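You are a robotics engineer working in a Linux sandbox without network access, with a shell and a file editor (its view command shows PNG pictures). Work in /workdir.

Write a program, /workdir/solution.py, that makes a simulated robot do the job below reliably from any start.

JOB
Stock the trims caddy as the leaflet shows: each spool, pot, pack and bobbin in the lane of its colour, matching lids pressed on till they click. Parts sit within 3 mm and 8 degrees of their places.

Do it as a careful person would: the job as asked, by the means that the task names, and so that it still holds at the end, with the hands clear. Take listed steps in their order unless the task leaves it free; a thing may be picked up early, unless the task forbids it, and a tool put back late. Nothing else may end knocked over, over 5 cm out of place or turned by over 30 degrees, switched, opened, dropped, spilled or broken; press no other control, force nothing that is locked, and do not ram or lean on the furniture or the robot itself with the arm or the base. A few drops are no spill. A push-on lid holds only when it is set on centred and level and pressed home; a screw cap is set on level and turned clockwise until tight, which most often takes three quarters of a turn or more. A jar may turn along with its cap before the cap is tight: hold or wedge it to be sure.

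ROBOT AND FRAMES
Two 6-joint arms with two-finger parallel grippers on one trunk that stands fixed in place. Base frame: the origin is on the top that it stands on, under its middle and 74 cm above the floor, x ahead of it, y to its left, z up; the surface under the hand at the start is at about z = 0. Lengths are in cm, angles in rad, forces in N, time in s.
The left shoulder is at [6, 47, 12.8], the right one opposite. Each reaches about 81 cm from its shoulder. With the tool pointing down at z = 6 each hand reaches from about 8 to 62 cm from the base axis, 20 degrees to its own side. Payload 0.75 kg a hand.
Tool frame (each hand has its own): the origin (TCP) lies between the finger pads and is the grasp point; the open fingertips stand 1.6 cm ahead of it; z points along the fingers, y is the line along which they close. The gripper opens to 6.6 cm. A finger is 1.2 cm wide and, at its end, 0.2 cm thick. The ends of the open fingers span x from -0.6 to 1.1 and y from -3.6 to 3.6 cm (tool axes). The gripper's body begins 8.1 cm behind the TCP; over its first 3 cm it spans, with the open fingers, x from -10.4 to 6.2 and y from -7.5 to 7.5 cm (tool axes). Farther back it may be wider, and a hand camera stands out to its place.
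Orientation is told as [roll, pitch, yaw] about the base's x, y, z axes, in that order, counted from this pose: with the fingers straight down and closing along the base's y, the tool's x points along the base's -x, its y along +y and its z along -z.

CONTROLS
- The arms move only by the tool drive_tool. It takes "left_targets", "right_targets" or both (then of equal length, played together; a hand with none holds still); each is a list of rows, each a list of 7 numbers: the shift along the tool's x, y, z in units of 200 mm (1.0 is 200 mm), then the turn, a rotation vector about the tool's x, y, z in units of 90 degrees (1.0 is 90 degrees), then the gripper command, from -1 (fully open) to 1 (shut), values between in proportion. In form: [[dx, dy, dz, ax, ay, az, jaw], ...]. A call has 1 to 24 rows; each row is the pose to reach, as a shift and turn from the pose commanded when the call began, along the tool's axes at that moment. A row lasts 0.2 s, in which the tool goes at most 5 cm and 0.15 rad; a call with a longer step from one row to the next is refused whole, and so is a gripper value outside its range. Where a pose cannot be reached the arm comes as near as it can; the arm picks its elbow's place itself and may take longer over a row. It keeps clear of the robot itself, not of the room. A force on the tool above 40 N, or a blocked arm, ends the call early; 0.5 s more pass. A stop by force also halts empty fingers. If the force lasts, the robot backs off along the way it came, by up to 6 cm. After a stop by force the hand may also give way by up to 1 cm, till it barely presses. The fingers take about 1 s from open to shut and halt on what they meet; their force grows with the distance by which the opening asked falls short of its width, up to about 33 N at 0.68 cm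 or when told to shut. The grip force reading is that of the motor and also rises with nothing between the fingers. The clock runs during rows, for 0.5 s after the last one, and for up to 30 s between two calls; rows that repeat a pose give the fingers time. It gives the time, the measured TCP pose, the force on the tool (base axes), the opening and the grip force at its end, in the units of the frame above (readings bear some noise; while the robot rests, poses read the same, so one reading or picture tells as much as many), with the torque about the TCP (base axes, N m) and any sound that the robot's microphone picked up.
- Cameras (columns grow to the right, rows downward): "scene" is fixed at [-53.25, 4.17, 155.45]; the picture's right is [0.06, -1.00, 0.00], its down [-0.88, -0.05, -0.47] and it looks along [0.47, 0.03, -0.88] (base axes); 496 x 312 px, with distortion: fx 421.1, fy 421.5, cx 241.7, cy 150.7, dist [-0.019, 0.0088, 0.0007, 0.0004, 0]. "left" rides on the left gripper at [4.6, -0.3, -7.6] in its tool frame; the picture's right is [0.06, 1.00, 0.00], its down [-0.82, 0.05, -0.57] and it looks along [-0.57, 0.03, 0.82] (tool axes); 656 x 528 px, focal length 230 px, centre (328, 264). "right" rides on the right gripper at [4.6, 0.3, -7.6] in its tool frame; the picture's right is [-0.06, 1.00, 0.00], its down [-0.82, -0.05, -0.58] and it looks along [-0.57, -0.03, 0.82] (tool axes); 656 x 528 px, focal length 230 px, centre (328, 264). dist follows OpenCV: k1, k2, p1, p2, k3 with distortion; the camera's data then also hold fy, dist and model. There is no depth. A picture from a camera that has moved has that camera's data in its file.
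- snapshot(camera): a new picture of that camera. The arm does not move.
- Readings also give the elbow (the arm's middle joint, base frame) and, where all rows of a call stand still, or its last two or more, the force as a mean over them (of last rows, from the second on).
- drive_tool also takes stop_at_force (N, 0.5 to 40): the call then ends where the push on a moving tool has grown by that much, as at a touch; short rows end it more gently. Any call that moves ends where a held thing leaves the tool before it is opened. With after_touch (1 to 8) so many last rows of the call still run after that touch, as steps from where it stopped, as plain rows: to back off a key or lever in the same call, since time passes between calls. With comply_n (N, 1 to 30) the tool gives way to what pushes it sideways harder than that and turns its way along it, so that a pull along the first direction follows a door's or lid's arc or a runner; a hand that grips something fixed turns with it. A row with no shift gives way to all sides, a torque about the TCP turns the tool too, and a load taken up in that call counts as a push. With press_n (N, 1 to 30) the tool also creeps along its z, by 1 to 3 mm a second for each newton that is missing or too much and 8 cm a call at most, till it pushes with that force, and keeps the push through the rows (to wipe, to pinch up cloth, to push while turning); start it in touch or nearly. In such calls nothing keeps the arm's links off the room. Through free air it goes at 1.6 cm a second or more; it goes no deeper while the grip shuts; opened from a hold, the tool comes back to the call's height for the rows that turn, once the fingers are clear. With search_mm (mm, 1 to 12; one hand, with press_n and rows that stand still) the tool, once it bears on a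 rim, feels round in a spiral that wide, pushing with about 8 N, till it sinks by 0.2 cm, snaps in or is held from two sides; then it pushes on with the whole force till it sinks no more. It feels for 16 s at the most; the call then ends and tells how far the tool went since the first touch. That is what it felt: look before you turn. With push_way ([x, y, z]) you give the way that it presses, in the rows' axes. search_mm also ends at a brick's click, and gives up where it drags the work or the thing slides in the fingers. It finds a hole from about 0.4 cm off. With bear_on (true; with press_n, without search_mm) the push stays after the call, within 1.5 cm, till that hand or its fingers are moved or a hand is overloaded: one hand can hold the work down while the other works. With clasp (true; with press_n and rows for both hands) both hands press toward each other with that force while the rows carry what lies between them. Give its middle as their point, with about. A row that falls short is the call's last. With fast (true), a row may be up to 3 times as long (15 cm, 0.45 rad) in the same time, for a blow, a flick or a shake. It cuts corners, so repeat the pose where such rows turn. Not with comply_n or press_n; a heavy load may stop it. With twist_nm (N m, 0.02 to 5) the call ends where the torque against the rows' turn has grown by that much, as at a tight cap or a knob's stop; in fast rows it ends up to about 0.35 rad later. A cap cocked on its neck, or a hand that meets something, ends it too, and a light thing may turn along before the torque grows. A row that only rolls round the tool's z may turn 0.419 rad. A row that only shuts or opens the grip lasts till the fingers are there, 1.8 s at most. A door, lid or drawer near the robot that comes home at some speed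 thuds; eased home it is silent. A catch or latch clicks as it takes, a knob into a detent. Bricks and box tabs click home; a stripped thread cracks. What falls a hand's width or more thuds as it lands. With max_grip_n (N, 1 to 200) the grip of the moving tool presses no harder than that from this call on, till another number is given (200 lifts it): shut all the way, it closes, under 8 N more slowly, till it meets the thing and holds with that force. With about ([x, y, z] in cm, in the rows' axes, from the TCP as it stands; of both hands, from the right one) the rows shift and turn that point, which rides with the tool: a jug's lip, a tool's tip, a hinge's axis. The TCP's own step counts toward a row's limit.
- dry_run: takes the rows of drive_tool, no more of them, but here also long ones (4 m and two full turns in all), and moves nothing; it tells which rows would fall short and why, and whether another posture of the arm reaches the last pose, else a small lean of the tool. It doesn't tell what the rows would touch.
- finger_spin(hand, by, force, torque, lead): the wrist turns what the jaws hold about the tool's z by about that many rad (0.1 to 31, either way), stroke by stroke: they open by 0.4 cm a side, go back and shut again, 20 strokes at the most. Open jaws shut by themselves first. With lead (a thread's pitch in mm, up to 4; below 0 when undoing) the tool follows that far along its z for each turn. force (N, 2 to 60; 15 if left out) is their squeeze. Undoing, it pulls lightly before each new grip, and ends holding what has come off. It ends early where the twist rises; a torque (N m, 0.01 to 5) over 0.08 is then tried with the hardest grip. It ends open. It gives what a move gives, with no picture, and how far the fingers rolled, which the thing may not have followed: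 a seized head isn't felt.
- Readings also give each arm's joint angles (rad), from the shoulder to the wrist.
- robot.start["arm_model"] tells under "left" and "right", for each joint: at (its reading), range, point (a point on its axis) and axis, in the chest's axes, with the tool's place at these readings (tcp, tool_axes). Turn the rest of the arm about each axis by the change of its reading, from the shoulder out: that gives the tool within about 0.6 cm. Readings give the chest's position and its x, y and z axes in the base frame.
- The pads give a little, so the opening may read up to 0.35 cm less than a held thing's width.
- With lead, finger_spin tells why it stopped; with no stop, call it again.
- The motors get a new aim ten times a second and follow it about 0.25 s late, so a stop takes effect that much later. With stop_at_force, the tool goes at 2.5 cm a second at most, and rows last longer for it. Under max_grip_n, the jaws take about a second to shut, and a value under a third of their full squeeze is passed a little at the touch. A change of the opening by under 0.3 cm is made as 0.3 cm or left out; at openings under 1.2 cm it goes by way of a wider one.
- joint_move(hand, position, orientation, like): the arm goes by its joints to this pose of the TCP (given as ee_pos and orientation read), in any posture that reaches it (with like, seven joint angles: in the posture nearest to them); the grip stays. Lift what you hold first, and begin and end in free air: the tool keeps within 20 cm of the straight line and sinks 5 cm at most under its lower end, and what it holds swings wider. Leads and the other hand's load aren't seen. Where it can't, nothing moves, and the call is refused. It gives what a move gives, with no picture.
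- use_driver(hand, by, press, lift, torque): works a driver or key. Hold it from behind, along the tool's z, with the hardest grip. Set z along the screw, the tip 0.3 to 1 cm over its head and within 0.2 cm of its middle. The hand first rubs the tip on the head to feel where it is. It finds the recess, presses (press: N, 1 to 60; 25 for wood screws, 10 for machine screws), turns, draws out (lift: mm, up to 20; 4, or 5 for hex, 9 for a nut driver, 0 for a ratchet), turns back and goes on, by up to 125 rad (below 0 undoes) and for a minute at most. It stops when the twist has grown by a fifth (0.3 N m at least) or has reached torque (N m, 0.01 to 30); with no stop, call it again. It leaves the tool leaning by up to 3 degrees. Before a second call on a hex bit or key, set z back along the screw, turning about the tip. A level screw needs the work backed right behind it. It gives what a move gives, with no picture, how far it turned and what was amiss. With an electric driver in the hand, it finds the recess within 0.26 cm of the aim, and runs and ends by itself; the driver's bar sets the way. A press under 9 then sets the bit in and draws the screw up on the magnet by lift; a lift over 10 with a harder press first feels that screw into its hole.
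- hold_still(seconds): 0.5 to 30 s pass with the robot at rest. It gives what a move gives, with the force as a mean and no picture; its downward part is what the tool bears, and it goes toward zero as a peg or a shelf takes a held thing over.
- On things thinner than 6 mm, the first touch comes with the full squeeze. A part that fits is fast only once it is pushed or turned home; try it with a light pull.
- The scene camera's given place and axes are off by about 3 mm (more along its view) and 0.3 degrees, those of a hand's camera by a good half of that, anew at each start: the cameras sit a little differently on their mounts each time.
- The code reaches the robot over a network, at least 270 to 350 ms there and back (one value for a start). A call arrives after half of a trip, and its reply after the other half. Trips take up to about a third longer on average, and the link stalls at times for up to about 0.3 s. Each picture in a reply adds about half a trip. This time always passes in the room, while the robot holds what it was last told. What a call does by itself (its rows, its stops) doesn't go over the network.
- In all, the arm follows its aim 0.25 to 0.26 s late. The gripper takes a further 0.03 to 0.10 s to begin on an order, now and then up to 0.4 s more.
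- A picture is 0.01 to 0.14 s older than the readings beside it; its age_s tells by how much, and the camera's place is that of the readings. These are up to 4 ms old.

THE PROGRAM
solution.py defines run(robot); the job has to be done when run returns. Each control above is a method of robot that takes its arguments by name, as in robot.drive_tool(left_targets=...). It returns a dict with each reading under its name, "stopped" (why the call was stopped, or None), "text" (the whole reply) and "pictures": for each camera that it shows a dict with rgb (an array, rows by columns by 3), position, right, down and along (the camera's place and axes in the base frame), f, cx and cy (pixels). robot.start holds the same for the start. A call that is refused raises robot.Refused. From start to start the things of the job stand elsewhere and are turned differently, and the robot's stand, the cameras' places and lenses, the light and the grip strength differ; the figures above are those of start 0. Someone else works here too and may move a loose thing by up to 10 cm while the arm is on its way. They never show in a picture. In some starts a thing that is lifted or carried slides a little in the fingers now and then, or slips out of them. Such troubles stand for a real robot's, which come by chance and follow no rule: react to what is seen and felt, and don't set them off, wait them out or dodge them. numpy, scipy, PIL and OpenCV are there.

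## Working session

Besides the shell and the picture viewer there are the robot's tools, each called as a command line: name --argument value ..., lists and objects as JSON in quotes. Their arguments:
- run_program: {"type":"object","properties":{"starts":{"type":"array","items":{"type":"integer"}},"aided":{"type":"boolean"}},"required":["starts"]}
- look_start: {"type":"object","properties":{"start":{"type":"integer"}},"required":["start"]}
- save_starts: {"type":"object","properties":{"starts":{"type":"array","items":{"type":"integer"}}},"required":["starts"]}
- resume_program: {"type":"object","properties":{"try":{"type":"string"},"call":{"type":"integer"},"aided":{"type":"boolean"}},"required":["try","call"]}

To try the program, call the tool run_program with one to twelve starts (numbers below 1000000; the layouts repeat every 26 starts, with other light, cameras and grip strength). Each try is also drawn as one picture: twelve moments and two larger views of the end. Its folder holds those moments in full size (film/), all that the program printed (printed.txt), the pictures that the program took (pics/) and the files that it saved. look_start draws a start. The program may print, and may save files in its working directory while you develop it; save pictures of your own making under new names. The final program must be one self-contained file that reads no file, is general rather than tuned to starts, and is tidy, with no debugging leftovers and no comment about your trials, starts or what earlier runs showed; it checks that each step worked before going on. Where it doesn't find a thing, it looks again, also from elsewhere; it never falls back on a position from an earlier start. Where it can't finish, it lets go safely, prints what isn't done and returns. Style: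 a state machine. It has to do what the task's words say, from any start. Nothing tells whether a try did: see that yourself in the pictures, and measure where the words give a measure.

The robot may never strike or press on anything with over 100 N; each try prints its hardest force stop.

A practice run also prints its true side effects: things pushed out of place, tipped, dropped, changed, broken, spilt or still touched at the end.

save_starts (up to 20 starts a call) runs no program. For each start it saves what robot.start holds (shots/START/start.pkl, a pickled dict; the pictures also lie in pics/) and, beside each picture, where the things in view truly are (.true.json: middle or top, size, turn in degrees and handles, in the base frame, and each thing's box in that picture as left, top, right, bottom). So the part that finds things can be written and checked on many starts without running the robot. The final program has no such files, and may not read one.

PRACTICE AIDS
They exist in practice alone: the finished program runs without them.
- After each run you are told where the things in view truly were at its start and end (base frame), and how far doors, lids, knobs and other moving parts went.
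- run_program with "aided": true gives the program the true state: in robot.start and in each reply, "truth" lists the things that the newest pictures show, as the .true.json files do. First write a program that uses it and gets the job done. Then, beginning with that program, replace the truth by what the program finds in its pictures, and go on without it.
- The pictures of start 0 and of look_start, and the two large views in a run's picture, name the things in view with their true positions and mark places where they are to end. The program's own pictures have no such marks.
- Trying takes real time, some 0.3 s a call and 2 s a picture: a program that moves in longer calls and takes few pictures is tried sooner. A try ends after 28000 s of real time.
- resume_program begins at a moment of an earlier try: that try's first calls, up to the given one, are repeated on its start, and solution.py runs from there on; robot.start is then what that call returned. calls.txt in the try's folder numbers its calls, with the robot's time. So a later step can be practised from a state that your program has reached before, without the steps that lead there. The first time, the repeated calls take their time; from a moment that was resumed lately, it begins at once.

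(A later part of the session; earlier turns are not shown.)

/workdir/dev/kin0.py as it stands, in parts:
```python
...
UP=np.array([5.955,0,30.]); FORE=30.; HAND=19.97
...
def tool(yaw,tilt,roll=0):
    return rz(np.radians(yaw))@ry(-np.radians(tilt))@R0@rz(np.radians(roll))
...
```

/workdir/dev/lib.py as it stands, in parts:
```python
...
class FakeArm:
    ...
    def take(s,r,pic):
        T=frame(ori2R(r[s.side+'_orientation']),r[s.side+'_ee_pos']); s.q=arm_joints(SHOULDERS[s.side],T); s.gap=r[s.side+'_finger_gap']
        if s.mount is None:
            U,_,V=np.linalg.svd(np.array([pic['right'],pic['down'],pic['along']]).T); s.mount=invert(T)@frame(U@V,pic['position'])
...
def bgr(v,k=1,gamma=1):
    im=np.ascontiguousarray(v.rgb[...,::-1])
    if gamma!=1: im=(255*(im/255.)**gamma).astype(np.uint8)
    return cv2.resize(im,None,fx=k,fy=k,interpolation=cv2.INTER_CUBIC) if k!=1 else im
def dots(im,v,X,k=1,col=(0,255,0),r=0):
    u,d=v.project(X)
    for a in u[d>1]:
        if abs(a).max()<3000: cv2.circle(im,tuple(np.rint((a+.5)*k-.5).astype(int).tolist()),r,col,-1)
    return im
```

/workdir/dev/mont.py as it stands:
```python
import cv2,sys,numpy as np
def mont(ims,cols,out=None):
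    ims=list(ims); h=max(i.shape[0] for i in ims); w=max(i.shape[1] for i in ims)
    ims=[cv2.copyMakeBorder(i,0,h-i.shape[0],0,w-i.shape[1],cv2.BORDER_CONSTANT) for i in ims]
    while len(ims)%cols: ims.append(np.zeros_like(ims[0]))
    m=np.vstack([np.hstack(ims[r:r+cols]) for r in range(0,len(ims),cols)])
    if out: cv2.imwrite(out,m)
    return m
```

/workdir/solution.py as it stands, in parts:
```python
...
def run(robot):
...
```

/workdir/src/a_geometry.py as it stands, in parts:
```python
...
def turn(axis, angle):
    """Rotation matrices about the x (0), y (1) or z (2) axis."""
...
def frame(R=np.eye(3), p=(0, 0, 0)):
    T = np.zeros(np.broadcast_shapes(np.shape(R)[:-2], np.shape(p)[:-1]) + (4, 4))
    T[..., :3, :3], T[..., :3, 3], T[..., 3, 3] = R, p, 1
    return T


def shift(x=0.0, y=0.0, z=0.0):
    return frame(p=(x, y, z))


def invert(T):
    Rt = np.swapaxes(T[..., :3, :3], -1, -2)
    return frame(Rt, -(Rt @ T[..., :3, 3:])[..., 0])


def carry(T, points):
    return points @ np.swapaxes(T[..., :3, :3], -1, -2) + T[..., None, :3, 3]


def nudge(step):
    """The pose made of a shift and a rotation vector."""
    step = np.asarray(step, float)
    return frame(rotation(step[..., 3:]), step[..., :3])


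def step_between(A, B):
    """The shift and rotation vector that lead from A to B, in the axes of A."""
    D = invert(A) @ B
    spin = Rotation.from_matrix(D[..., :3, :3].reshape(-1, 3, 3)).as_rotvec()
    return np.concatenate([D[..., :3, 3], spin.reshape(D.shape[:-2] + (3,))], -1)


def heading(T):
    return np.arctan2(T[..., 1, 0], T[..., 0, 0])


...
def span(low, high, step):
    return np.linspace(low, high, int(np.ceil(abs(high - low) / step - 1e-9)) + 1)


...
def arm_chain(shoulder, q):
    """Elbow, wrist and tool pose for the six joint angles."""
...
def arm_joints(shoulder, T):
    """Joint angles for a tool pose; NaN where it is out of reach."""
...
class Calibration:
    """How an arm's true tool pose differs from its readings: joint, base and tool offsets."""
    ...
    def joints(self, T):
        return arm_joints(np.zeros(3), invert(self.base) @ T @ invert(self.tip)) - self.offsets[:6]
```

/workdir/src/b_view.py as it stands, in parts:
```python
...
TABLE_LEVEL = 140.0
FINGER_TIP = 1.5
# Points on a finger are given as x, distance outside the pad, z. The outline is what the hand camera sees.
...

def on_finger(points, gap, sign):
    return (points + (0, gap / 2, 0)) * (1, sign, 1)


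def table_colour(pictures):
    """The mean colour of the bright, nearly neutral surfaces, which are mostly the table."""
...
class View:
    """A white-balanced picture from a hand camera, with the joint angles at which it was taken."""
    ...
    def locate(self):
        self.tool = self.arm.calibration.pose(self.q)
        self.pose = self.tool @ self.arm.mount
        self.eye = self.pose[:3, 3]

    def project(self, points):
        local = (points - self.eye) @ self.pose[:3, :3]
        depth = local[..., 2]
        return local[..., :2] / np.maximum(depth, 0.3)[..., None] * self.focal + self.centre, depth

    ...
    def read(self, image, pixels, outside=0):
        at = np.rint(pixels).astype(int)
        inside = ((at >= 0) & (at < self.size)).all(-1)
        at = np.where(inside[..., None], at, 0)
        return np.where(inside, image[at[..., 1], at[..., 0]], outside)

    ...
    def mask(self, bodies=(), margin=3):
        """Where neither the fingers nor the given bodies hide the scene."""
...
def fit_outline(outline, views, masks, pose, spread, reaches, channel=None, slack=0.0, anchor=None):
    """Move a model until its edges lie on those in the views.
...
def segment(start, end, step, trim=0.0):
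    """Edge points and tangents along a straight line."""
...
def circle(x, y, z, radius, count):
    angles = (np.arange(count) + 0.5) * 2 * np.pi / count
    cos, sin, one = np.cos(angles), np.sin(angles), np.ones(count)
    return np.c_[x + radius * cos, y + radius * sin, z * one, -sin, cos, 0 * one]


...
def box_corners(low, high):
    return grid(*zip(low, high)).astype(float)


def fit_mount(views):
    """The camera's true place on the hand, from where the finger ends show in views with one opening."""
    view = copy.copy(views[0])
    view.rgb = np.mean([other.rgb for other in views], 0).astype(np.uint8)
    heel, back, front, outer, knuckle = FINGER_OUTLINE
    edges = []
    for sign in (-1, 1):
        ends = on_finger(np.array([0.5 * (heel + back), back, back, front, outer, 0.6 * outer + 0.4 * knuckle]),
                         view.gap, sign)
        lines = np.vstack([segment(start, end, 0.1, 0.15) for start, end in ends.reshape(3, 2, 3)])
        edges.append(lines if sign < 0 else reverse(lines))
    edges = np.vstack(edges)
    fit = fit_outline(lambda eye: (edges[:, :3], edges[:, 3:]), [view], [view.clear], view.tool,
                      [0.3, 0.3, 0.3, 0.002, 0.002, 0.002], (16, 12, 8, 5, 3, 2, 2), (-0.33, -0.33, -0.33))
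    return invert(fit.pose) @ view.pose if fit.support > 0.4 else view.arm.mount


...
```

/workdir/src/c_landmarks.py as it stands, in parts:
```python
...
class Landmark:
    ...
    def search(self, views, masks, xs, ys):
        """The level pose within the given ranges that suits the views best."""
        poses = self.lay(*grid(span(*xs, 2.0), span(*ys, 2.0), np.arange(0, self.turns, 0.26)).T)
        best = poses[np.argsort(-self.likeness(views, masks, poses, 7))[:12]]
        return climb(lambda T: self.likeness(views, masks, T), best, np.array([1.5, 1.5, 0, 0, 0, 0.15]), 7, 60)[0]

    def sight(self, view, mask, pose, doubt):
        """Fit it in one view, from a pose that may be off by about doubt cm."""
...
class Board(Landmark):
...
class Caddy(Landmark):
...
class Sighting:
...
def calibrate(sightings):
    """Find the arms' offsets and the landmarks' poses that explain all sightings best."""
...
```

```bash
cd /workdir && python - <<'E'
p='src/b_view.py'; s=open(p).read()
a=s.index("FINGER_TIP = "); b=s.index("def on_finger")
s=s[:a]+'''FINGER_TIP, FINGER_MIDDLE = 1.65, 0.29
# Points on a finger are given as x, distance outside the pad, z. The outline is what the hand camera sees.
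FINGER_OUTLINE = np.array([[-1.11, 0.25, -1.0], [-0.18, 0.0, 1.67], [0.77, 0.0, 1.67], [0.77, 0.3, 1.67],
                           [1.33, 1.41, -1.0]])
FINGER_HULLS = (np.vstack([FINGER_OUTLINE, [[1.75, 2.2, -3.0], [-2.15, 0.5, -4.0], [-2.4, 0.4, -5.5], [0, 0.2, -8.1]]]),
                np.array([[2.4, 0.9, -4.0], [2.4, 2.5, -4.0], [2.6, 2.6, -4.8], [2.8, 2.7, -7.0], [0, 0.2, -8.1],
                          [-2.15, 0.5, -4.0]]))


'''+s[b:]
a=s.index("    heel, back, front, outer"); b=s.index("        edges.append(lines if")
s=s[:a]+'''    edges = []
    for sign in (-1, 1):
        corners = on_finger(FINGER_OUTLINE, view.gap, sign)
        lines = np.vstack([segment(corners[k], corners[k + 1], 0.1, 0.15) for k in (0, 1, 3)])
'''+s[b:]
s=s.replace("[0.3, 0.3, 0.3, 0.002, 0.002, 0.002], (16, 12, 8, 5, 3, 2, 2)","[0.2, 0.15, 0.2, 0.002, 0.002, 0.002], (14, 10, 7, 5, 3, 2, 2)")
open(p,'w').write(s)
E
cat > src/d_shapes.py <<'E'


# ---------------------------------------------------------------- the shapes of things

class Block:
    """A box, centred on its frame."""

    def __init__(self, *half):
        self.half = np.array(half, float)
        self.corners = box_corners(-self.half, self.half)
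        pairs = [(a, b) for a in self.corners for b in self.corners if (a < b).sum() == 1 and (a <= b).all()]
        self.skin = np.vstack([segment(a, b, max(0.5, self.half.max() / 6))[:, :3] for a, b in pairs])
        self.edges = np.vstack([segment(a, b, max(0.17, self.half.max() / 20), 0.15 * self.half.min())
                                for a, b in pairs])

    def distance(self, points):
        beyond = abs(points) - self.half
        return np.linalg.norm(np.maximum(beyond, 0), axis=-1) + np.minimum(beyond.max(-1), 0)

    def outline(self, eye):
        points = self.edges[:, :3]
        facing = (abs(points) > self.half - 1e-6) & (np.sign(points) * (eye - points) > 0)
        return points[facing.any(1)], self.edges[facing.any(1), 3:]


class Round:
    """A stack of cylinders (radius, bottom, top) about its frame's z axis, with the rims (radius, z) that show."""

    def __init__(self, sections, rims=()):
        self.sections = np.array(sections, float)
        radius, height = self.sections[:, 0].max(), self.sections[:, 2].max()
        self.half = np.array([radius, radius, height])
        self.corners = np.vstack([circle(0, 0, z, radius, 16)[:, :3] for z in (-height, height)])
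        self.skin = np.vstack([circle(0, 0, z, radius, 20)[:, :3] for z in span(-height, height, 0.7)])
        self.edges = np.vstack([np.zeros((0, 6))] + [circle(0, 0, z, r, int(16 + 22 * r)) for r, z in rims])

    def distance(self, points):
        out, up = np.hypot(points[..., 0], points[..., 1]) - self.half[0], abs(points[..., 2]) - self.half[2]
        return np.hypot(np.maximum(out, 0), np.maximum(up, 0)) + np.minimum(np.maximum(out, up), 0)

    def outline(self, eye):
        edges, away = [self.edges], np.hypot(*eye[:2])
        for radius, bottom, top in self.sections:
            if top - bottom > 0.7 and away > radius:
                for angle in np.arctan2(eye[1], eye[0]) + np.arccos(radius / away) * np.array([-1, 1]):
                    x, y = radius * np.cos(angle), radius * np.sin(angle)
                    edges.append(segment((x, y, bottom), (x, y, top), 0.22, 0.2))
        edges = np.vstack(edges)
        points, rays = edges[:, :3], eye - edges[:, :3]
        nearest = -(points * rays)[:, :2].sum(1) / ((rays[:, :2] ** 2).sum(1) + 1e-9)
        climb_rate = np.where(abs(rays[:, 2]) < 1e-6, 1e-6, rays[:, 2])
        hidden = np.zeros(len(edges), bool)
        for radius, bottom, top in self.sections:
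            enter, leave = np.sort([(z - points[:, 2]) / climb_rate for z in (bottom + 0.003, top - 0.003)], 0)
            closest = points + rays * np.clip(nearest, np.maximum(enter, 0), leave)[:, None]
            hidden |= (leave > 0) & (np.hypot(closest[:, 0], closest[:, 1]) < radius - 0.003)
        return points[~hidden], edges[~hidden, 3:]


def rod(radius, length):
    return Round([(radius, -length / 2, length / 2)])


SHAPES = {
    "bobbin": Round([(1.25, -0.5, 0.5)], [(1.25, 0.5), (1.25, -0.5), (0.3, 0.5), (0.3, -0.5)]),
    "pot": Round([(2.0, -1.65, 1.0), (1.85, 1.0, 1.65)], [(2.0, -1.65), (2.0, 1.0), (1.85, 1.65), (1.65, 1.65)]),
    "lid": Round([(2.05, -0.52, 0.42), (1.95, 0.42, 0.52)], [(2.05, -0.52), (2.05, 0.42), (1.95, 0.52)]),
    "pack": Block(2.6, 0.8, 2.1),
    "spool": Round([(1.68, -2.9, -2.75), (1.55, -2.75, 2.75), (1.68, 2.75, 2.9)],
                   [(1.68, 2.9), (1.68, -2.9), (0.385, 2.9), (0.385, -2.9)]),
}


@dataclass(eq=False)
class Body:
    shape: object
    pose: np.ndarray

    def distance(self, points):
        return self.shape.distance((points - self.pose[:3, 3]) @ self.pose[:3, :3])

    def corners(self):
        return carry(self.pose, self.shape.corners)
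E
cat > src/f_arm.py <<'E'


# ---------------------------------------------------------------- driving an arm

OPEN = 6.6
# How far each joint trails its command when it moves up, and when it moves down.
TRAIL_RISING = np.array([-3.5, -9, -8, -5, -4, -4]) / 1000
TRAIL_FALLING = np.array([3.5, 15, 10, 5, 6, 4]) / 1000


class Setback(Exception):
    """A step did not work out."""


class Arm:
    def __init__(self, robot, side):
        self.robot, self.side, self.shoulder = robot, side, SHOULDERS[side]
        self.calibration = Calibration(side)
        self.opening = OPEN
        self.note(robot.start)
        self.command = self.q
        picture = robot.start["pictures"][side]
        axes = Rotation.from_matrix(np.array([picture[k] for k in ("right", "down", "along")]).T).as_matrix()
        self.mount = invert(self.pose) @ frame(axes, picture["position"])
        self.table_colour = table_colour([picture["rgb"]])

    def note(self, reply):
        turned = Rotation.from_euler("xyz", reply[self.side + "_orientation"]).as_matrix()
        self.q = arm_joints(self.shoulder, frame(turned @ DOWNWARD, reply[self.side + "_ee_pos"]))
        self.gap = reply[self.side + "_finger_gap"]
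        self.force = np.array(reply[self.side + "_wrist_force"])

    @property
    def pose(self):
        return self.calibration.pose(self.q)

    def picture(self):
        return self.robot.snapshot(camera=self.side)["pictures"][self.side]

    def look(self):
        return View(self, self.picture())

    def play(self, path, **options):
        """Run through joint angles, a row each. Returns the last reply."""
        for k in range(0, len(path), 24):
            chunk = np.asarray(path[k:k + 24])
            steps = step_between(arm_chain(self.shoulder, self.command)[2], arm_chain(self.shoulder, chunk)[2])
            rows = np.c_[steps[:, :3] / 20, steps[:, 3:] / (np.pi / 2), np.full(len(steps), 1 - 2 * self.opening / OPEN)]
            reply = self.robot.drive_tool(**{self.side + "_targets": rows.tolist()}, **options)
            self.note(reply)
            self.command = self.q if reply["stopped"] else chunk[-1]
            if reply["stopped"]:
                break
        return reply

    def follow(self, corners, speed=3.0, **options):
        """Glide through a list of joint angles at up to speed cm a row, easing in and out."""
        corners = np.vstack([self.command, corners])
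        dense = np.vstack([corners[:1]] + [np.linspace(a, b, 21)[1:] for a, b in zip(corners, corners[1:])])
        poses = arm_chain(self.shoulder, dense)[2]
        steps = step_between(poses[:-1], poses[1:])
        efforts = np.max([np.linalg.norm(steps[:, :3], axis=1) / speed,
                          np.linalg.norm(steps[:, 3:], axis=1) / min(0.125, 0.06 * speed),
                          abs(np.diff(dense, axis=0)).max(1) / 0.14], 0)
        progress = np.r_[0, np.cumsum(efforts + 1e-9)]
        count = int(np.ceil(progress[-1])) + (2 if progress[-1] > 1 else 0)
        paces = np.minimum(1, 0.4 * np.minimum(np.arange(count) + 1, count - np.arange(count)))
        while paces.sum() < progress[-1]:
            paces = np.insert(paces, len(paces) // 2, 1)
        marks = np.cumsum(paces) * progress[-1] / paces.sum()
        return self.play(np.array([np.interp(marks, progress, joint) for joint in dense.T]).T, **options)

    def line(self, start, end):
        """Joint angles along the straight way between two tool poses."""
        step = step_between(start, end)
        count = int(max(np.linalg.norm(step[:3]) / 1.5, np.linalg.norm(step[3:]) / 0.1)) + 1
        path = self.calibration.joints(start @ nudge(np.linspace(0, 1, count + 1)[1:, None] * step))
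        if not np.isfinite(path).all():
            raise Setback("a pose is out of reach")
        return path

    def lead(self, goal, start):
        """The command that brings the joints from start to goal in spite of their friction."""
        trail, way = self.q - self.command, goal - start
        wanted = np.where(way > 0, np.minimum(trail, 0.7 * TRAIL_RISING), np.maximum(trail, 0.7 * TRAIL_FALLING))
        return goal - np.where(abs(way) > 0.0007, wanted, trail)

    def slide(self, target, speed=1.5, **options):
        """Move the tool along a straight line."""
        path = self.line(self.pose, target)
        return self.follow([self.lead(q, before) for q, before in zip(path, np.vstack([self.q, path]))], speed, **options)

    def settle(self, target, within=0.08, tries=4):
        """Close the gap that friction leaves between the tool and its target."""
        for _ in range(tries):
            if np.linalg.norm(self.pose[:3, 3] - target[:3, 3]) < within:
                break
            self.slide(target, 0.3)

    def grip(self, opening, **options):
        self.opening = opening
        return self.play([self.command], **options)
E
cat > dev/build.py <<'E'
import glob,sys
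src=''.join(open(f).read() for f in sorted(glob.glob('/workdir/src/*.py')))
if len(sys.argv)>1 and sys.argv[1]!='final':
    src+='\n\n'+open('/workdir/dev/devhook.py').read()
    for f in sys.argv[1:]:
        if f!='log': src+='\n\n'+open(f).read()
    src+='\n\n_run=run\ndef run(robot):\n    r=Rec(robot)\n    try: _run(r)\n    finally: r.save()\n'
open('/workdir/solution.py','w').write(src)
compile(src,'solution.py','exec'); print(len(src.splitlines()),'lines')
E
cat > dev/devhook.py <<'E'
import pickle,time,os
np.set_printoptions(suppress=True,linewidth=170,precision=2)
class Rec:
    def __init__(s,robot):
        s.robot=robot; s.start=robot.start; s.Refused=robot.Refused; s.last={k:v for k,v in robot.start.items() if k!='pictures'}; s.n=0; s.truth=robot.start.get('truth')
        s.f=open('log.pkl','wb'); s.put(dict(kind='start',r=robot.start)); globals()['REC']=s
    def put(s,e): pickle.dump(e,s.f); s.f.flush()
    def note(s,**k): s.put(dict(kind='note',n=s.n,**k))
    def save(s): s.f.close()
    def __getattr__(s,name):
        def call(**k):
            r=getattr(s.robot,name)(**k); s.n+=1
            if r.get('truth'): s.truth=r['truth']
            if name!='snapshot': s.last=r
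            e=dict(r)
            if name=='snapshot': e['pictures']={c:{a:(cv2.imencode('.png',b)[1].tobytes() if a=='rgb' and False else None if a=='rgb' else b) for a,b in p.items()} for c,p in r['pictures'].items()}
            s.put(dict(kind=name,n=s.n,args=k,r=e)); return r
        return call
E
ls runs/010_start4/pics | head -12; head -5 runs/010_start4/calls.txt; python - <<'E'
import pickle,cv2,numpy as np
L=pickle.load(open('/workdir/runs/010_start4/log.pkl','rb'))
print((cv2.imread('/workdir/runs/010_start4/pics/003_right.png')[...,::-1]==L[2]['pic']['rgb']).all())
E
df -h /workdir | tail -1; du -sh runs
```

```text
000_left.json
000_left.png
000_right.json
000_right.png
000_scene.json
000_scene.png
003_right.json
003_right.png
006_right.json
006_right.png
008_right.json
008_right.png
1 2.3 s drive_tool
2 4.1 s drive_tool
3 4.4 s snapshot
4 7.4 s drive_tool
5 7.7 s snapshot
True
/dev/vda        252G  2.2G   80G   3% /
675M	runs
```

```bash
cd /workdir && cat > dev/x1.py <<'E'
PINCH=np.array([FINGER_MIDDLE,0,1.3])
def truth_pose(name,cad):
    T={t['name']:t for t in REC.start['truth']}; c=T['trims caddy']; t=T[name]
    W=cad.pose@invert(frame(turn(2,np.radians(c['yaw'])),c['centre'][:2]+[1.8]))
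    return W@frame(turn(2,np.radians(t['yaw'])),t['centre']),t['tilt']
NAMES={'bobbin':'%s plastic bobbin','pot':'%s ring pot','lid':'%s pot lid','pack':'%s hook tape pack','spool':'%s trims spool'}
def goto(a,T,**k):
    r=a.follow([a.calibration.joints(T)],**k)
    if r['stopped']: print('STOP',r['stopped'])
def quickcal(a,cad,S,sg):
    goto(a,frame(aim(0),(31,10*sg,21))); p=a.picture(); a.table_colour=table_colour([p['rgb'],REC.start['pictures'][a.side]['rgb']])
    v=View(a,p); a.mount=fit_mount([v,View(a,REC.start['pictures'][a.side])]); v.locate(); m=v.mask()
    pose=cad.search([v],[m],(15,45),(-25,25))
    if cad.pose is None: cad.pose=pose
    S.append(Sighting.of(v,cad,cad.sight(v,m,pose,1.2))); calibrate(S)
    c=cad.pose[:3,3]
    for dx,dy,z,yaw,tilt in[(2,4,15,-75,10),(-6,2,14,-25,30),(0,9,16,25,0),(0,6,12,-110,20)]:
        T=frame(aim(np.radians(yaw*sg),np.radians(tilt)),[c[0]+dx,c[1]+dy*sg,z])
        if not np.isfinite(a.calibration.joints(T)).all(): continue
        goto(a,T); v=a.look(); f=cad.sight(v,v.mask(),cad.pose,.8); S.append(Sighting.of(v,cad,f)); calibrate(S)
    b=Board(); vs=[]
    for x,y,z,yaw in[(28,24,20,0),(42,32,20,0)]:
        goto(a,frame(aim(yaw),(x,y*sg,z))); vs.append(a.look())
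    M=[v.mask() for v in vs]; b.pose=b.search(vs,M,(24,44),sorted((12*sg,44*sg)))
    for v,m in zip(vs,M): S.append(Sighting.of(v,b,b.sight(v,m,b.pose,.5)))
    calibrate(S)
SEAT={'bobbin':(PIN_Y,.5,PIN_HEIGHT),'pot':(RING_Y,1.65,RING_HEIGHT),'lid':(RING_Y,3.05,.8),'pack':(SLOT_Y,2.1,SLOT_HEIGHT),'spool':(PEG_Y,2.9,PEG_HEIGHT)}
GZ={'bobbin':.1,'pot':.4,'lid':.1,'pack':1.0,'spool':1.7}
def az(a,p): d=p-a.shoulder; return np.arctan2(d[1],d[0])
def lean_for(a,p):
    for lean in(0,10,20,30,40,50):
        q=a.calibration.joints(frame(aim(az(a,p),np.radians(lean)),p+np.array([0,0,6])))
        if np.isfinite(q).all() and q[2]>.6: return np.radians(lean)
    return np.radians(50)
def pick(a,kind,col,cad,lean,seat):
    P,tilt=truth_pose(NAMES[kind]%col,cad); sh=SHAPES[kind]
    if tilt>2: return None
    yaw=az(a,P[:3,3])
    if kind=='pack':
        h=heading(P); yaw=h+np.pi*np.round((yaw-h)/np.pi)
    P[:3,:3]=turn(2,yaw)
    hold=invert(frame(aim(0,lean),np.array([0,0,GZ[kind]])-aim(0,lean)@PINCH))
    G=P@invert(hold); a.opening=OPEN
    goto(a,shift(z=10)@G); a.slide(shift(z=3+sh.half[2]-GZ[kind])@G); v=a.look()
    f=fit_outline(sh.outline,[v],[v.mask()],P,[.5,.5,.1,.01,.01,.05 if kind=='pack' else .001],(12,8,5,3,2,2))
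    print(kind,col,'lean %.0f'%np.degrees(lean),'look',round(f.support,2),step_between(P,f.pose)[:3]); REC.note(tag='look',kind_=kind,col=col,pose=f.pose,cal=a.calibration.offsets,mount=a.mount,colour=a.table_colour)
    G=f.pose@invert(hold); a.opening=min(OPEN,2*sh.half[1]+2); a.slide(shift(z=1.5)@G); a.slide(G,.6); a.settle(G)
    hold=invert(a.pose)@f.pose; print('  at',step_between(G,a.pose)[:3],end=' ')
    r=a.grip(0); print('gap',a.gap,r[a.side+'_gripper_force'],end=' ')
    a.slide(shift(z=4)@G,1); a.slide(shift(z=10)@G); print(a.gap)
    return inhand(a,kind,col,hold)
def inhand(a,kind,col,hold):
    v=a.look(); sh=SHAPES[kind]
    f=fit_outline(sh.outline,[v],[v.mask()],v.tool@hold,[.2,.1,.2,.03,.1,.02 if kind=='pack' else .001],(8,5,3,2,2))
    h=invert(v.tool)@f.pose; print('  hand',round(f.support,2),f.count,step_between(hold,h)*[1,1,1,57,57,57]); REC.note(tag='hand',kind_=kind,col=col,hold=h,cal=a.calibration.offsets,mount=a.mount,colour=a.table_colour)
    return h,v
def place(a,kind,col,cad,hold,placed):
    y,z,depth=SEAT[kind]; seat=cad.pose@shift(LANES[col],y,z); yaw=az(a,seat[:3,3])
    if kind=='pack': h=heading(seat); yaw=h+np.pi*np.round((yaw-h)/np.pi)
    local=frame(turn(2,yaw-heading(cad.pose)),(LANES[col],y,z))
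    G=cad.pose@local@invert(hold)
    goto(a,shift(z=9)@G); a.slide(shift(z=depth+1.2)@G)
    hold,v=inhand(a,kind,col,hold)
    f=cad.sight(v,v.mask([carry(v.tool@hold,SHAPES[kind].corners)]+[b.corners() for b in placed]),cad.pose,.15); print('  caddy',round(f.support,2),f.count,step_between(cad.pose,f.pose)*[1,1,1,57,57,57])
    seat=f.pose@local; G=seat@invert(hold)
    for dz in (depth+.7,depth+.35,depth+.1,depth-.2,depth-.5):
        a.slide(shift(z=dz)@G,.25); print('   dz %.2f'%(dz-depth),step_between(seat,a.pose@hold)[:3]-[0,0,depth],a.force,(a.q-a.command)*1000)
    if a.pose[2,3]-G[2,3]<depth-.3:
        r=a.slide(shift(z=-.1)@G,.4); print('   end',step_between(seat,a.pose@hold)[:3],a.force,r['stopped'],[l for l in r['text'].split('\n') if 'sound' in l or 'click' in l])
    inhand(a,kind,col,hold)
    if kind=='lid':
        for F in(10,20,30):
            r=a.play([a.command]*5,press_n=F,push_way=(a.pose[:3,:3].T@-UP).tolist()); a.command=a.q; print('   press',F,step_between(seat,a.pose@hold)[:3],a.force,r['text'][-300:].split('chest axes')[-1][40:],r['stopped'])
    a.grip(min(OPEN,a.gap+1.0)); a.slide(shift(z=3)@a.pose,.8); a.opening=OPEN; a.slide(shift(z=5)@a.pose); a.look(); placed.append(Body(SHAPES[kind],seat))
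    a.slide(shift(z=3)@a.pose)
def run(robot):
    A={s:Arm(robot,s) for s in SHOULDERS}; cad=Caddy(); S=[]; placed=[]
    goto(A['left'],frame(aim(0),(30,38,24)))
    for s,sg,jobs in(('right',-1,[(k,c) for k in('bobbin','pot','lid') for c in('pink','white')]),('left',1,[(k,c) for k in('pack','spool') for c in('pink','black')])):
        a=A[s]; quickcal(a,cad,S,sg); done=set()
        for kind,col in jobs:
            if kind=='lid' and ('pot',col) not in done: continue
            seat=cad.pose@shift(LANES[col],*SEAT[kind][:2])
            try:
                h=pick(a,kind,col,cad,lean_for(a,seat[:3,3]),seat)
                if h: place(a,kind,col,cad,h[0],placed); done.add((kind,col))
            except Setback as e: print(e); a.grip(OPEN)
        goto(a,frame(aim(0),(30,38*sg,24)))
E
python dev/build.py dev/x1.py; python - <<'E'
import json,glob
for s in range(26):
    T={}
    for f in glob.glob(f'/workdir/shots/{s}/pics/*.true.json'):
        for t in json.load(open(f))['things']: T[t['name']]=t
    c=T['trims caddy']; print(s,c['centre'][:2],c['yaw'],' '.join(f"{n.split()[0][0]}{n.split()[-1]}:{t['tilt']}" for n,t in T.items() if t['tilt']>2))
E
```

```text
828 lines
0 [25.2, 10.7] -3.0 ppot:18 pbobbin:21
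1 [27.6, 5.3] -167.0 bpot:20 ppot:20 wspool:90
2 [27.4, 1.6] -80.0 
3 [32.2, -1.8] -91.0 bpack:90 bbobbin:25 pbobbin:35 wspool:90
4 [31.8, -0.8] -92.0 bpot:16 bpack:12 wspool:90 wpot:16
5 [32.0, -0.5] -90.0 bpot:17 bpack:12 pbobbin:36
6 [24.4, 5.9] 159.0 pbobbin:38 blid:18
7 [34.7, 9.4] -91.0 bbobbin:26 wspool:90 plid:21
8 [32.0, 9.5] -90.0 bspool:90 plid:19
9 [33.2, 0.1] -92.0 bspool:90 pspool:64 wpack:84
10 [35.0, 8.4] -85.0 bspool:90 bpack:12
11 [32.0, -0.5] -90.0 bpack:12 pspool:70 pbobbin:26
12 [30.6, 2.1] 166.0 bspool:90 pbobbin:24 wspool:90
13 [24.7, 0.2] -159.0 
14 [33.6, -0.6] -92.0 bbobbin:20
15 [31.8, -0.4] -87.0 ppack:83 wpot:18 blid:18
16 [24.3, -0.3] 1.0 bpot:19 wspool:90 blid:19
17 [29.2, 1.8] 149.0 bspool:90 bpot:16 bpack:90 ppack:90 wpot:16 wpack:13
18 [31.7, 5.5] -91.0 bpot:20 pbobbin:30
19 [24.7, -1.2] -1.0 wlid:21
20 [33.5, -0.3] -87.0 wpack:90
21 [27.6, 0.7] 3.0 ppack:81 pbobbin:21
22 [26.0, -0.2] 1.0 pbobbin:21 wpack:87 wbobbin:26 plid:14 wlid:21
23 [33.2, 0.8] -173.0 bspool:71
24 [34.3, -9.0] -82.0 bspool:90 bbobbin:27 plid:20 wlid:20
25 [23.6, 2.3] 178.0 bspool:90 plid:22
```

run_program --starts '[2,13]' --aided true

```text
start 2: the program crashed; ended at 79 s after 42 calls; force stops 0; side effects: none; picture: runs/011_start2/film.png
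truly, at the start (base frame, cm): trims caddy middle [27.4, 1.6, 2.9], turned -80.0 degrees; black trims spool middle [43.2, 32.5, 3.7], turned -158.0 degrees; black ring pot middle [47.7, -34.2, 2.5], turned -56.0 degrees; black hook tape pack middle [37.3, 35.8, 2.9], turned -72.0 degrees; black plastic bobbin middle [13.8, -27.6, 0.5], turned 54.0 degrees; pink trims spool middle [38.7, 19.7, 3.7], turned -78.0 degrees; pink ring pot middle [44.0, -20.8, 2.5], turned 90.0 degrees; pink hook tape pack middle [24.3, 26.6, 2.9], turned 67.0 degrees; pink plastic bobbin middle [27.3, -17.7, 1.3], turned -133.0 degrees; white trims spool middle [47.8, 22.7, 3.7], turned 35.0 degrees; white ring pot middle [29.7, -23.1, 2.5], turned 9.0 degrees; white hook tape pack middle [27.6, 37.8, 2.9], turned -121.0 degrees; black pot lid middle [35.5, -28.0, 1.3], turned 90.0 degrees; pink pot lid middle [32.0, -35.2, 1.3], turned -162.0 degrees; white pot lid middle [38.1, -17.5, 1.3], turned -79.0 degrees; pot board middle [35.5, -28.0, 0.4], turned -90.0 degrees
truly, at the end (base frame, cm): trims caddy middle [27.4, 1.6, 2.9], turned -80.0 degrees; black trims spool middle [43.2, 32.5, 3.7], turned -158.0 degrees; black ring pot middle [47.7, -34.2, 2.5], turned -56.0 degrees; black hook tape pack middle [37.3, 35.8, 2.9], turned -72.0 degrees; black plastic bobbin middle [13.8, -27.6, 0.5], turned 54.0 degrees; pink trims spool middle [38.7, 19.7, 3.7], turned -78.0 degrees; pink ring pot middle [44.0, -20.8, 2.5], turned 90.0 degrees; pink hook tape pack middle [24.3, 26.6, 2.9], turned 67.0 degrees; pink plastic bobbin middle [19.7, 1.0, 3.1], turned -93.0 degrees; white trims spool middle [47.8, 22.7, 3.7], turned 35.0 degrees; white ring pot middle [29.7, -23.1, 2.5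], turned 9.0 degrees; white hook tape pack middle [27.6, 37.8, 2.9], turned -121.0 degrees; black pot lid middle [35.5, -28.0, 1.3], turned 90.0 degrees; pink pot lid middle [32.0, -35.2, 1.3], turned -162.0 degrees; white pot lid middle [38.1, -17.5, 1.3], turned -79.0 degrees; spool board middle [35.5, 29.5, 0.4], turned -90.0 degrees
bobbin pink lean 0 look 0.31 [-0.09 -0.09  0.01]
  at [-0.06 -0.07 -0.05] gap 2.48 30.1 2.48
  hand 0.72 63 [-0.18 -0.06  0.5  -0.02 -2.67  0.  ]
  hand 0.71 62 [-0.    0.    0.04  0.16 -1.34  0.  ]
  caddy 0.66 386 [ 0.04  0.05  0.07  0.07  0.12 -0.04]
   dz 0.70 [-0.12 -0.01  0.58] [-1.3 -7.3  0.4] [  5.65  -8.14  14.46 -17.69  -6.64   6.14]
   dz 0.35 [ 0.2  -0.03  0.42] [-0.8 -6.6  0.4] [  2.08  -2.53   2.1  -10.5   10.18   1.99]
   dz 0.10 [ 0.34 -0.04  0.41] [1.2 6.6 6.6] [  0.42   6.93 -10.89  -5.67   3.08  -0.36]
   dz -0.20 [ 0.32 -0.04  0.4 ] [ 0.8  5.8 13.5] [  5.5  -16.24 -15.33 -15.01  -0.35   5.65]
   dz -0.50 [ 0.41 -0.05  0.24] [ 0.7  3.5 17.8] [  3.29 -27.34 -22.66 -12.03   0.07   4.93]
  hand 0.65 62 [ 0.08  0.   -0.03  0.27  6.15  0.  ]
Traceback (most recent call last):
  File "solution.py", line 827, in run
    try: _run(r)
         ~~~~^^^
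  File "solution.py", line 818, in run
    h=pick(a,kind,col,cad,lean_for(a,seat[:3,3]),seat)
  File "solution.py", line 769, in pick
    P,tilt=truth_pose(NAMES[kind]%col,cad); sh=SHAPES[kind]
           ~~~~~~~~~~^^^^^^^^^^^^^^^^^^^^^
  File "solution.py", line 736, in truth_pose
    T={t['name']:t for t in REC.start['truth']}; c=T['trims caddy']; t=T[name]
                                                                       ~^^^^^^
KeyError: 'white plastic bobbin'

start 13: the program ran to its end; ended at 575 s after 304 calls; force stops 1, the hardest at 41 N; side effects: none; picture: runs/011_start13/film.png
truly, at the start (base frame, cm): trims caddy middle [24.7, 0.2, 2.9], turned -159.0 degrees; black trims spool middle [34.3, 34.6, 3.7], turned 43.0 degrees; black hook tape pack middle [47.7, 29.9, 2.9], turned 66.0 degrees; black plastic bobbin middle [23.8, -38.1, 1.3], turned 48.0 degrees; pink trims spool middle [43.6, 19.5, 3.7], turned -84.0 degrees; pink ring pot middle [42.6, -20.3, 2.5], turned 93.0 degrees; pink hook tape pack middle [31.2, 27.6, 2.9], turned -11.0 degrees; pink plastic bobbin middle [21.6, -24.3, 1.3], turned 170.0 degrees; white trims spool middle [48.0, 36.4, 3.7], turned -114.0 degrees; white ring pot middle [39.8, -27.0, 2.5], turned 3.0 degrees; white hook tape pack middle [28.3, 36.4, 2.9], turned -85.0 degrees; white plastic bobbin middle [17.3, -36.3, 0.5], turned 105.0 degrees; black pot lid middle [33.6, -28.8, 1.3], turned 47.0 degrees; pink pot lid middle [39.2, -38.3, 1.3], turned -98.0 degrees; white pot lid middle [33.1, -21.4, 1.3], turned -19.0 degrees; pot board middle [34.5, -27.9, 0.4], turned -87.0 degrees
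truly, at the end (base frame, cm): trims caddy middle [24.7, 0.2, 2.9], turned -159.0 degrees; black trims spool middle [34.2, 34.6, 3.7], turned 39.0 degrees; black ring pot middle [49.4, -32.2, 2.1], turned -70.0 degrees; black hook tape pack middle [30.8, 7.3, 3.9], turned 21.0 degrees; black plastic bobbin middle [23.8, -38.1, 1.3], turned 48.0 degrees; pink trims spool middle [31.7, -18.3, 2.5], turned -177.0 degrees; pink ring pot middle [25.1, -0.5, 3.5], turned 124.0 degrees; pink hook tape pack middle [23.2, 4.5, 3.9], turned 21.0 degrees; pink plastic bobbin middle [22.4, 8.8, 3.1], turned 121.0 degrees; white trims spool middle [48.0, 36.4, 3.7], turned -114.0 degrees; white ring pot middle [17.4, -3.3, 3.5], turned 47.0 degrees; white hook tape pack middle [28.3, 36.4, 2.9], turned -85.0 degrees; white plastic bobbin middle [15.1, 6.1, 3.1], turned 81.0 degrees; black pot lid middle [33.6, -28.8, 1.3], turned 47.0 degrees; pink pot lid middle [25.1, -0.5, 4.9], turned -45.0 degrees; white pot lid middle [17.4, -3.3, 4.9], turned 13.0 degrees
.61  0.19 -3.18]
   dz -0.50 [ 0.02 -0.13 -0.63] [-0.1 -0.2  2.7] [ 0.98 -2.44 -7.33  0.84 -0.56  1.98]
   end [ 0.03 -0.14  0.08] [-0.5  0.4 11.5] None []
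  hand 0.67 97 [ 0.02  0.04 -0.05 -0.73 -0.18  0.25]
pack black lean 0 look 0.86 [ 0.16  0.35 -0.05]
  at [ 0.27 -0.03 -0.01] gap 1.44 33.1 1.44
  hand 0.84 96 [ 0.12 -0.02 -0.09  0.34 -1.   -0.42]
  hand 0.7 96 [-0.01 -0.01  0.   -0.21  0.05 -0.18]
  caddy 0.62 312 [ 0.01  0.07  0.07 -0.05  0.05  0.09]
   dz 0.70 [-0.15  0.21  0.3 ] [-0.5  0.1  1.6] [-0.56 -1.74 -2.83  1.88  4.06 -0.17]
   dz 0.35 [-0.02  0.09  0.3 ] [-1.5  2.3 -0.8] [-0.04 10.57 -1.22 -4.74  5.79  3.73]
   dz 0.10 [ 0.11 -0.09  0.11] [ 0.5 -0.3  1.3] [-0.42 -8.07 -3.14  0.42 -2.05  1.6 ]
   dz -0.20 [ 0.02  0.03 -0.32] [0.4 1.3 1.9] [-0.03 -3.08 -9.65  3.94  3.01 -4.71]
   dz -0.50 [ 0.04  0.06 -0.63] [ 2.7 -3.5 -0.5] [ 1.67 11.32 -6.4   2.4   1.48 -0.71]
   end [ 0.05  0.01 -0.11] [ 0.6 -0.1  1.9] None []
  hand 0.74 96 [-0.   -0.02 -0.   -0.45 -0.23  0.01]
spool pink lean 10 look 0.3 [-0.22  0.02  0.04]
  at [-0.22 -0.04 -0.11] gap 3.36 33.2 3.36
  hand 0.53 117 [-0.29 -0.09  0.3  -1.08 -0.36 -0.  ]
  hand 0.53 117 [ 0.01 -0.01  0.01 -0.23 -0.09  0.  ]
  caddy 0.7 303 [-0.   -0.11 -0.04  0.01 -0.04  0.09]
   dz 0.70 [0.08 0.03 0.34] [ 3.8 -9.9  2.1] [ -0.51  29.48 -16.44  -2.85   4.89  -2.7 ]
   dz 0.35 [-0.05  0.03  0.34] [  3.7 -11.4   2.3] [ -0.65  29.96 -17.19  -1.12   7.85  -3.13]
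   dz 0.10 [-0.06  0.04  0.36] [-1.2  0.8 -0.7] [ -0.61  30.85 -27.69   5.16  20.14  -3.08]
   dz -0.20 [0.13 0.03 0.36] [ 3.7 -7.2  7.4] [ -0.59  23.97 -32.63   6.22  20.45   1.33]
   dz -0.50 [0.42 0.09 0.3 ] [ 0.5  0.9 15. ] [  0.6  -19.26 -32.58   7.23   4.19  -2.23]
  hand 0.51 117 [-0.1  -0.02 -0.01 -0.6   3.8  -0.  ]
spool black lean 10 look 0.47 [-0.52  0.01  0.35]
  at [2.76 0.65 1.77] gap 0.0 25.8 0.0
  hand 0.0 0 [ 0.  0.  0. -0.  0.  0.]
  hand 0.0 0 [ 0.  0.  0.  0.  0. -0.]
  caddy 0.69 169 [ 0.08 -0.12 -0.   -0.05 -0.02  0.08]
   dz 0.70 [-2.44 -0.19 -0.62] [ 4.6 -7.  -1.6] [   2.29  -29.31  101.53   -3.17 -114.12   -5.44]
   dz 0.35 [ 2.   -0.17  2.38] [-1.4  3.   0.6] [  -4.1   -58.42  110.12   -0.78 -100.32   -6.69]
   dz 0.10 [0.05 0.01 0.04] [-3.5  6.  -1.5] [  -2.83  -58.57  112.84   -6.44 -105.93   -6.08]
   dz -0.20 [ 0.11  0.01 -3.31] [0.3 0.3 1.8] [  2.01 -39.69  64.8   -3.29 -88.11  -4.21]
   dz -0.50 [-0.48 -0.26  0.42] [-1.3  0.1 -1.9] [  -1.23  -27.04  103.76   -0.92 -100.3   -11.15]
  hand 0.0 0 [ 0. -0. -0. -0. -0.  0.]
```

```bash
cd /workdir && head -92 runs/011_start13/printed.txt | cut -c1-200
```

```text
bobbin pink lean 10 look 0.37 [-0.04 -0.1   0.08]
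  at [-0.06 -0.02  0.05] gap 2.42 33.3 2.42
  hand 0.91 62 [-0.12 -0.02  0.34 -0.11 -1.61 -0.  ]
  hand 0.81 62 [-0.01 -0.01  0.01 -0.24 -0.26 -0.  ]
  caddy 0.64 312 [ 0.02  0.08  0.11 -0.03  0.09  0.01]
   dz 0.70 [-0.06  0.05  0.49] [ 0.9  4.8 -0.3] [  3.03  11.1   -7.48 -11.46   3.43   3.56]
   dz 0.35 [-0.06 -0.19  0.24] [-2.3 -5.8  2.4] [ 2.4  -5.22 -5.94 -4.32  5.04  2.23]
   dz 0.10 [ 0.02 -0.19  0.24] [0.4 0.  7.2] [  1.76  -5.7  -12.04 -12.04  11.48   2.85]
   dz -0.20 [ 0.19 -0.16  0.21] [ 0.5 -0.6 11.2] [ -0.14  -8.57 -21.19 -14.36  14.81   3.24]
   dz -0.50 [ 0.28 -0.15  0.25] [-0.8 -4.5 12.9] [ -4.85 -21.65 -20.32 -14.39   5.86   0.58]
  hand 0.81 62 [ 0.03 -0.   -0.03 -0.05 -0.93 -0.  ]
bobbin white lean 0 look 0.34 [ 0.06 -0.24  0.02]
  at [0.08 0.01 0.02] gap 2.48 32.7 2.48
  hand 0.67 62 [-0.24  0.02  0.39 -0.14 -2.59  0.  ]
  hand 0.7 62 [-0.01 -0.    0.06 -0.12 -1.67  0.  ]
  caddy 0.62 303 [-0.08  0.09  0.19 -0.14  0.21 -0.07]
   dz 0.70 [0.05 0.14 0.5 ] [-0.6 -5.7  0.4] [  4.     0.82   0.71 -14.99  -0.01   2.55]
   dz 0.35 [ 0.05 -0.21  0.3 ] [ 0.7  2.3 -0.3] [  2.75  14.2  -10.67  -3.33   6.86   0.14]
   dz 0.10 [ 0.08 -0.3   0.31] [1.4 6.4 5.1] [ -4.67   9.97 -10.31 -12.16   4.76   3.63]
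   dz -0.20 [ 0.08 -0.3   0.3 ] [ 1.1 -1.7 12. ] [ -8.64 -14.66 -12.32 -16.     7.13  -1.61]
   dz -0.50 [ 0.11 -0.29  0.3 ] [ 1.1 -7.2 16.5] [-12.66 -24.75 -21.29 -19.46  17.53  -2.12]
  hand 0.72 61 [-0.01  0.    0.06  0.08 -0.52 -0.  ]
pot pink lean 0 look 0.48 [ 0.26  0.11 -0.08]
  at [-0.03  0.04  0.08] gap 3.84 32.9 3.84
  hand 0.49 138 [-0.08  0.02 -0.01  0.78  1.24 -0.  ]
  hand 0.58 138 [-0.02  0.01  0.05  0.06  0.06  0.  ]
  caddy 0.63 472 [0.03 0.02 0.06 0.04 0.23 0.03]
   dz 0.70 [-0.03 -0.2   0.45] [1.4 4.1 0.7] [ -5.68  14.5  -12.57   1.84   9.98  -5.14]
   dz 0.35 [-0.08  0.14  0.39] [ 2.3  3.2 -0.5] [ -1.65  12.64 -10.46  -6.42  11.86   0.38]
   dz 0.10 [-0.03  0.07 -0.11] [-0.3 -0.2  0.6] [ 5.09 -5.25 -5.06 -9.5   5.46  7.98]
   dz -0.20 [-0.05  0.07 -0.24] [-0.5 -1.1  2.2] [  7.8   -7.77  -1.14 -12.65   3.08  13.38]
   dz -0.50 [-0.07  0.03 -0.62] [-0.7 -1.   1.6] [ 6.86 -5.39 -5.77 -8.54  6.95 10.73]
   end [ 0.09  0.03 -0.09] [0.  0.3 4.8] None []
  hand 0.51 137 [-0.08 -0.01  0.09  0.5   1.05 -0.  ]
pot white lean 0 look 0.54 [ 0.19  0.03 -0.12]
  at [-0.21  0.02 -0.1 ] gap 3.84 33.4 3.84
  hand 0.5 146 [ 0.04  0.   -0.02  0.73  0.97 -0.  ]
  hand 0.67 143 [-0.05  0.01  0.08 -0.58 -1.33  0.  ]
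  caddy 0.63 353 [-0.05  0.01  0.1  -0.07  0.17 -0.06]
   dz 0.70 [0.   0.01 0.72] [-1.8 -5.1 -0.5] [  2.97  -5.21   4.07 -10.63   1.16   9.71]
   dz 0.35 [ 0.03 -0.02  0.36] [0.4 0.7 1.4] [  2.8   -5.71  -7.05 -11.15   5.14   7.14]
   dz 0.10 [-0.01 -0.02  0.08] [-0.2  0.2  1.2] [  2.26  -6.88  -5.53 -10.85   3.73   1.42]
   dz -0.20 [-0.04 -0.02 -0.17] [0.1 0.3 1. ] [  1.85  -8.39  -4.34 -10.78   5.     7.52]
   dz -0.50 [-0.04 -0.03 -0.52] [-0.8  0.2  2.1] [ 0.37 -7.97 -5.46 -8.68  6.54  1.68]
   end [ 0.03 -0.01 -0.11] [-1.3 -1.6  7.3] None []
  hand 0.53 143 [-0.06  0.    0.07  0.3  -0.49  0.  ]
lid pink lean 0 look 0.61 [0.14 0.04 0.2 ]
  at [ 0.13 -0.06 -0.01] gap 3.96 33.1 3.96
  hand 0.63 110 [ 0.06 -0.07  0.01  1.01 -0.55  0.  ]
  hand 0.46 114 [-0.05 -0.02 -0.02 -0.18 -6.51 -0.  ]
  caddy 0.64 451 [ 0.01  0.03  0.08 -0.06  0.14  0.06]
   dz 0.70 [ 0.06 -0.    0.76] [-2.5 -6.1  0.2] [-2.7  -1.13 -4.08 -5.89  6.46  2.41]
   dz 0.35 [0.09 0.1  0.44] [1.4 4.3 0.2] [ -0.27  13.9  -14.65  -6.81  12.6   -0.05]
   dz 0.10 [0.03 0.1  0.12] [1.6 4.4 0.1] [  4.86  15.21 -17.58  -7.79  14.72   6.22]
   dz -0.20 [ 0.06 -0.02 -0.37] [1.2 1.7 6.7] [  3.35  -5.97 -12.76  -5.37   5.84   3.7 ]
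   dz -0.50 [ 0.06 -0.03 -0.38] [-1.1 -0.4  6.4] [ -0.34  -8.58 -12.99  -2.72   4.39  -1.04]
   end [ 0.04 -0.02  0.25] [-1.2 -5.3  9.3] None []
  hand 0.48 108 [-0.02  0.05  0.09 -0.44 -4.1   0.  ]
   press 10 [ 0.05 -0.02  0.26] [-0.5 -0.4 10.8] [-0.0001, 0.0, 1.0]] None
   press 20 [ 0.09 -0.02  0.23] [-1.8 -1.7 20.7] [-0.0002, 0.0, 1.0]] None
   press 30 [ 0.11  0.03 -0.07] [-4.6 -5.9 29.5] [-0.0002, 0.0, 1.0]]
heard: snap None
lid white lean 0 look 0.69 [-0.01  0.    0.2 ]
  at [-0.02  0.06  0.01] gap 3.96 33.0 3.96
  hand 0.47 118 [-0.14  0.04 -0.03 -0.61  0.59  0.  ]
  hand 0.52 115 [-0.07  0.01  0.02  0.21 -5.64  0.  ]
  caddy 0.63 347 [-0.06  0.02  0.06 -0.01  0.11 -0.03]
   dz 0.70 [-0.    0.13  0.52] [-1.6 -4.7  0.4] [  1.98  -5.03  11.03 -10.42  -8.67   3.61]
   dz 0.35 [ 0.01 -0.15  0.19] [-0.2  1.1  3.8] [ 2.48 -6.64  0.36 -4.61 -5.01  6.83]
   dz 0.10 [ 0.01 -0.11  0.08] [-1.8 -4.9  0.7] [ 2.21 -4.84  4.91 -9.14 -3.21  6.23]
   dz -0.20 [ 0.06 -0.04 -0.19] [0.3 1.3 6.7] [  1.87  -4.72  -8.58 -10.48   5.35   6.23]
   dz -0.50 [-0.02 -0.04 -0.56] [ 0.6  1.4 10.6] [  1.7   -8.68  -2.89 -11.81  -1.18   7.16]
   end [-0.02 -0.03  0.24] [-1.1 -4.4 13.1] None []
  hand 0.54 111 [ 0.    0.02  0.05 -0.3  -3.39  0.  ]
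   press 10 [-0.01 -0.02  0.23] [-0.9 -6.  11.3] [-0.0001, 0.0, 1.0]]
stops so far: 1, the hardest at 41 N None
   press 20 [-0.01 -0.01  0.2 ] [-2.5 -8.1 21.2] [-0.0001, 0.0, 1.0]]
stops so far: 1, the hardest at 41 N None
   press 30 [ 0.24 -0.   -0.17] [ -3.7 -10.3  25.9] [-0.0001, 0.0, 1.0]]
stops so far: 1, the hardest at 41 N None
pack pink lean 0 look 0.69 [-0.26  0.06 -0.03]
  at [-0.05 -0.02  0.01] gap 1.44 33.3 1.44
  hand 0.67 97 [ 0.13 -0.    0.15  0.11 -1.88 -0.24]
  hand 0.58 96 [-0.1  -0.05  0.15 -0.46  1.62  0.45]
  caddy 0.59 282 [-0.05 -0.02  0.01  0.05  0.03  0.15]
   dz 0.70 [0.05 0.03 0.53] [ 0.7 -0.8  1.3] [ 1.3  -5.02 -6.89  1.74  1.72 -0.59]
   dz 0.35 [-0.09  0.03  0.11] [-0.5 -0.5  1.1] [-4.37 -0.06 -8.58  3.56  6.19 -6.26]
   dz 0.10 [-0.05 -0.03 -0.04] [ 1.8 -4.5 -0.4] [-6.39 12.61 -7.1   5.68  2.05 -8.62]
   dz -0.20 [ 0.03 -0.   -0.32] [-0.9  0.2  1.9] [-4.42 -5.17 -4.75  2.61  0.19 -3.18]
   dz -0.50 [ 0.02 -0.13 -0.63] [-0.1 -0.2  2.7] [ 0.98 -2.44 -7.33  0.84 -0.56  1.98]
   end [ 0.03 -0.14  0.08] [-0.5  0.4 11.5] None []
  hand 0.67 97 [ 0.02  0.04 -0.05 -0.73 -0.18  0.25]
```

```bash
cd /workdir && cat >> dev/lib.py <<'E'
def readlog(run):
    L=[]; f=open(f'/workdir/runs/{run}/log.pkl','rb')
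    while True:
        try: L.append(pickle.load(f))
        except (EOFError,pickle.UnpicklingError): return L
def getpic(run,e):
    side=e['args']['camera']; p=dict(e['r']['pictures'][side]); p['rgb']=np.ascontiguousarray(cv2.imread(f"/workdir/runs/{run}/pics/{e['n']:03d}_{side}.png")[...,::-1]); return side,p
def noted(run,tags):
    """(note, view) pairs for notes that follow a snapshot"""
    out=[]
    for e in readlog(run):
        if e['kind']=='start' or e['kind']=='drive_tool': last=e['r']
        if e['kind']=='snapshot': snap,at=e,last
        if e['kind']=='note' and e['tag'] in tags:
            side,p=getpic(run,snap); a=FakeArm(side); a.mount=e['mount']; a.calibration=Calibration(side,e['cal']); a.table_colour=e['colour']; a.take(at,p); out.append((e,View(a,p)))
    return out
def draw(v,shape,pose,k=4,size=130,gamma=.8):
    im=bgr(v,k,gamma); P,_=shape.outline(carry(invert(pose),v.eye[None])[0]); dots(im,v,carry(pose,P),k,(0,255,0),1 if k>3 else 0)
    c=np.clip(v.project(pose[:3,3])[0],size//2,v.size-size//2).astype(int); return im[(c[1]-size//2)*k:(c[1]+size//2)*k,(c[0]-size//2)*k:(c[0]+size//2)*k]
E
python - <<'E'
exec(open('/workdir/dev/lib.py').read())
N=noted('011_start13',('hand',)); print([(e['kind_'],e['col']) for e,v in N])
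mont([draw(v,SHAPES[e['kind_']],v.tool@e['hold'],3,160) for e,v in [N[i] for i in(0,1,2,4,7,10,13,14,16,19,22,25)]],4,'/workdir/v/a.png')
E
```

```text
[ WARN:0@0.424] global loadsave.cpp:275 findDecoder imread_('/workdir/runs/011_start13/pics/024_right.png'): can't open/read file: check file path/integrity
Traceback (most recent call last):
  File "<stdin>", line 2, in <module>
  File "<string>", line 45, in noted
  File "<string>", line 37, in getpic
TypeError: 'NoneType' object is not subscriptable
```

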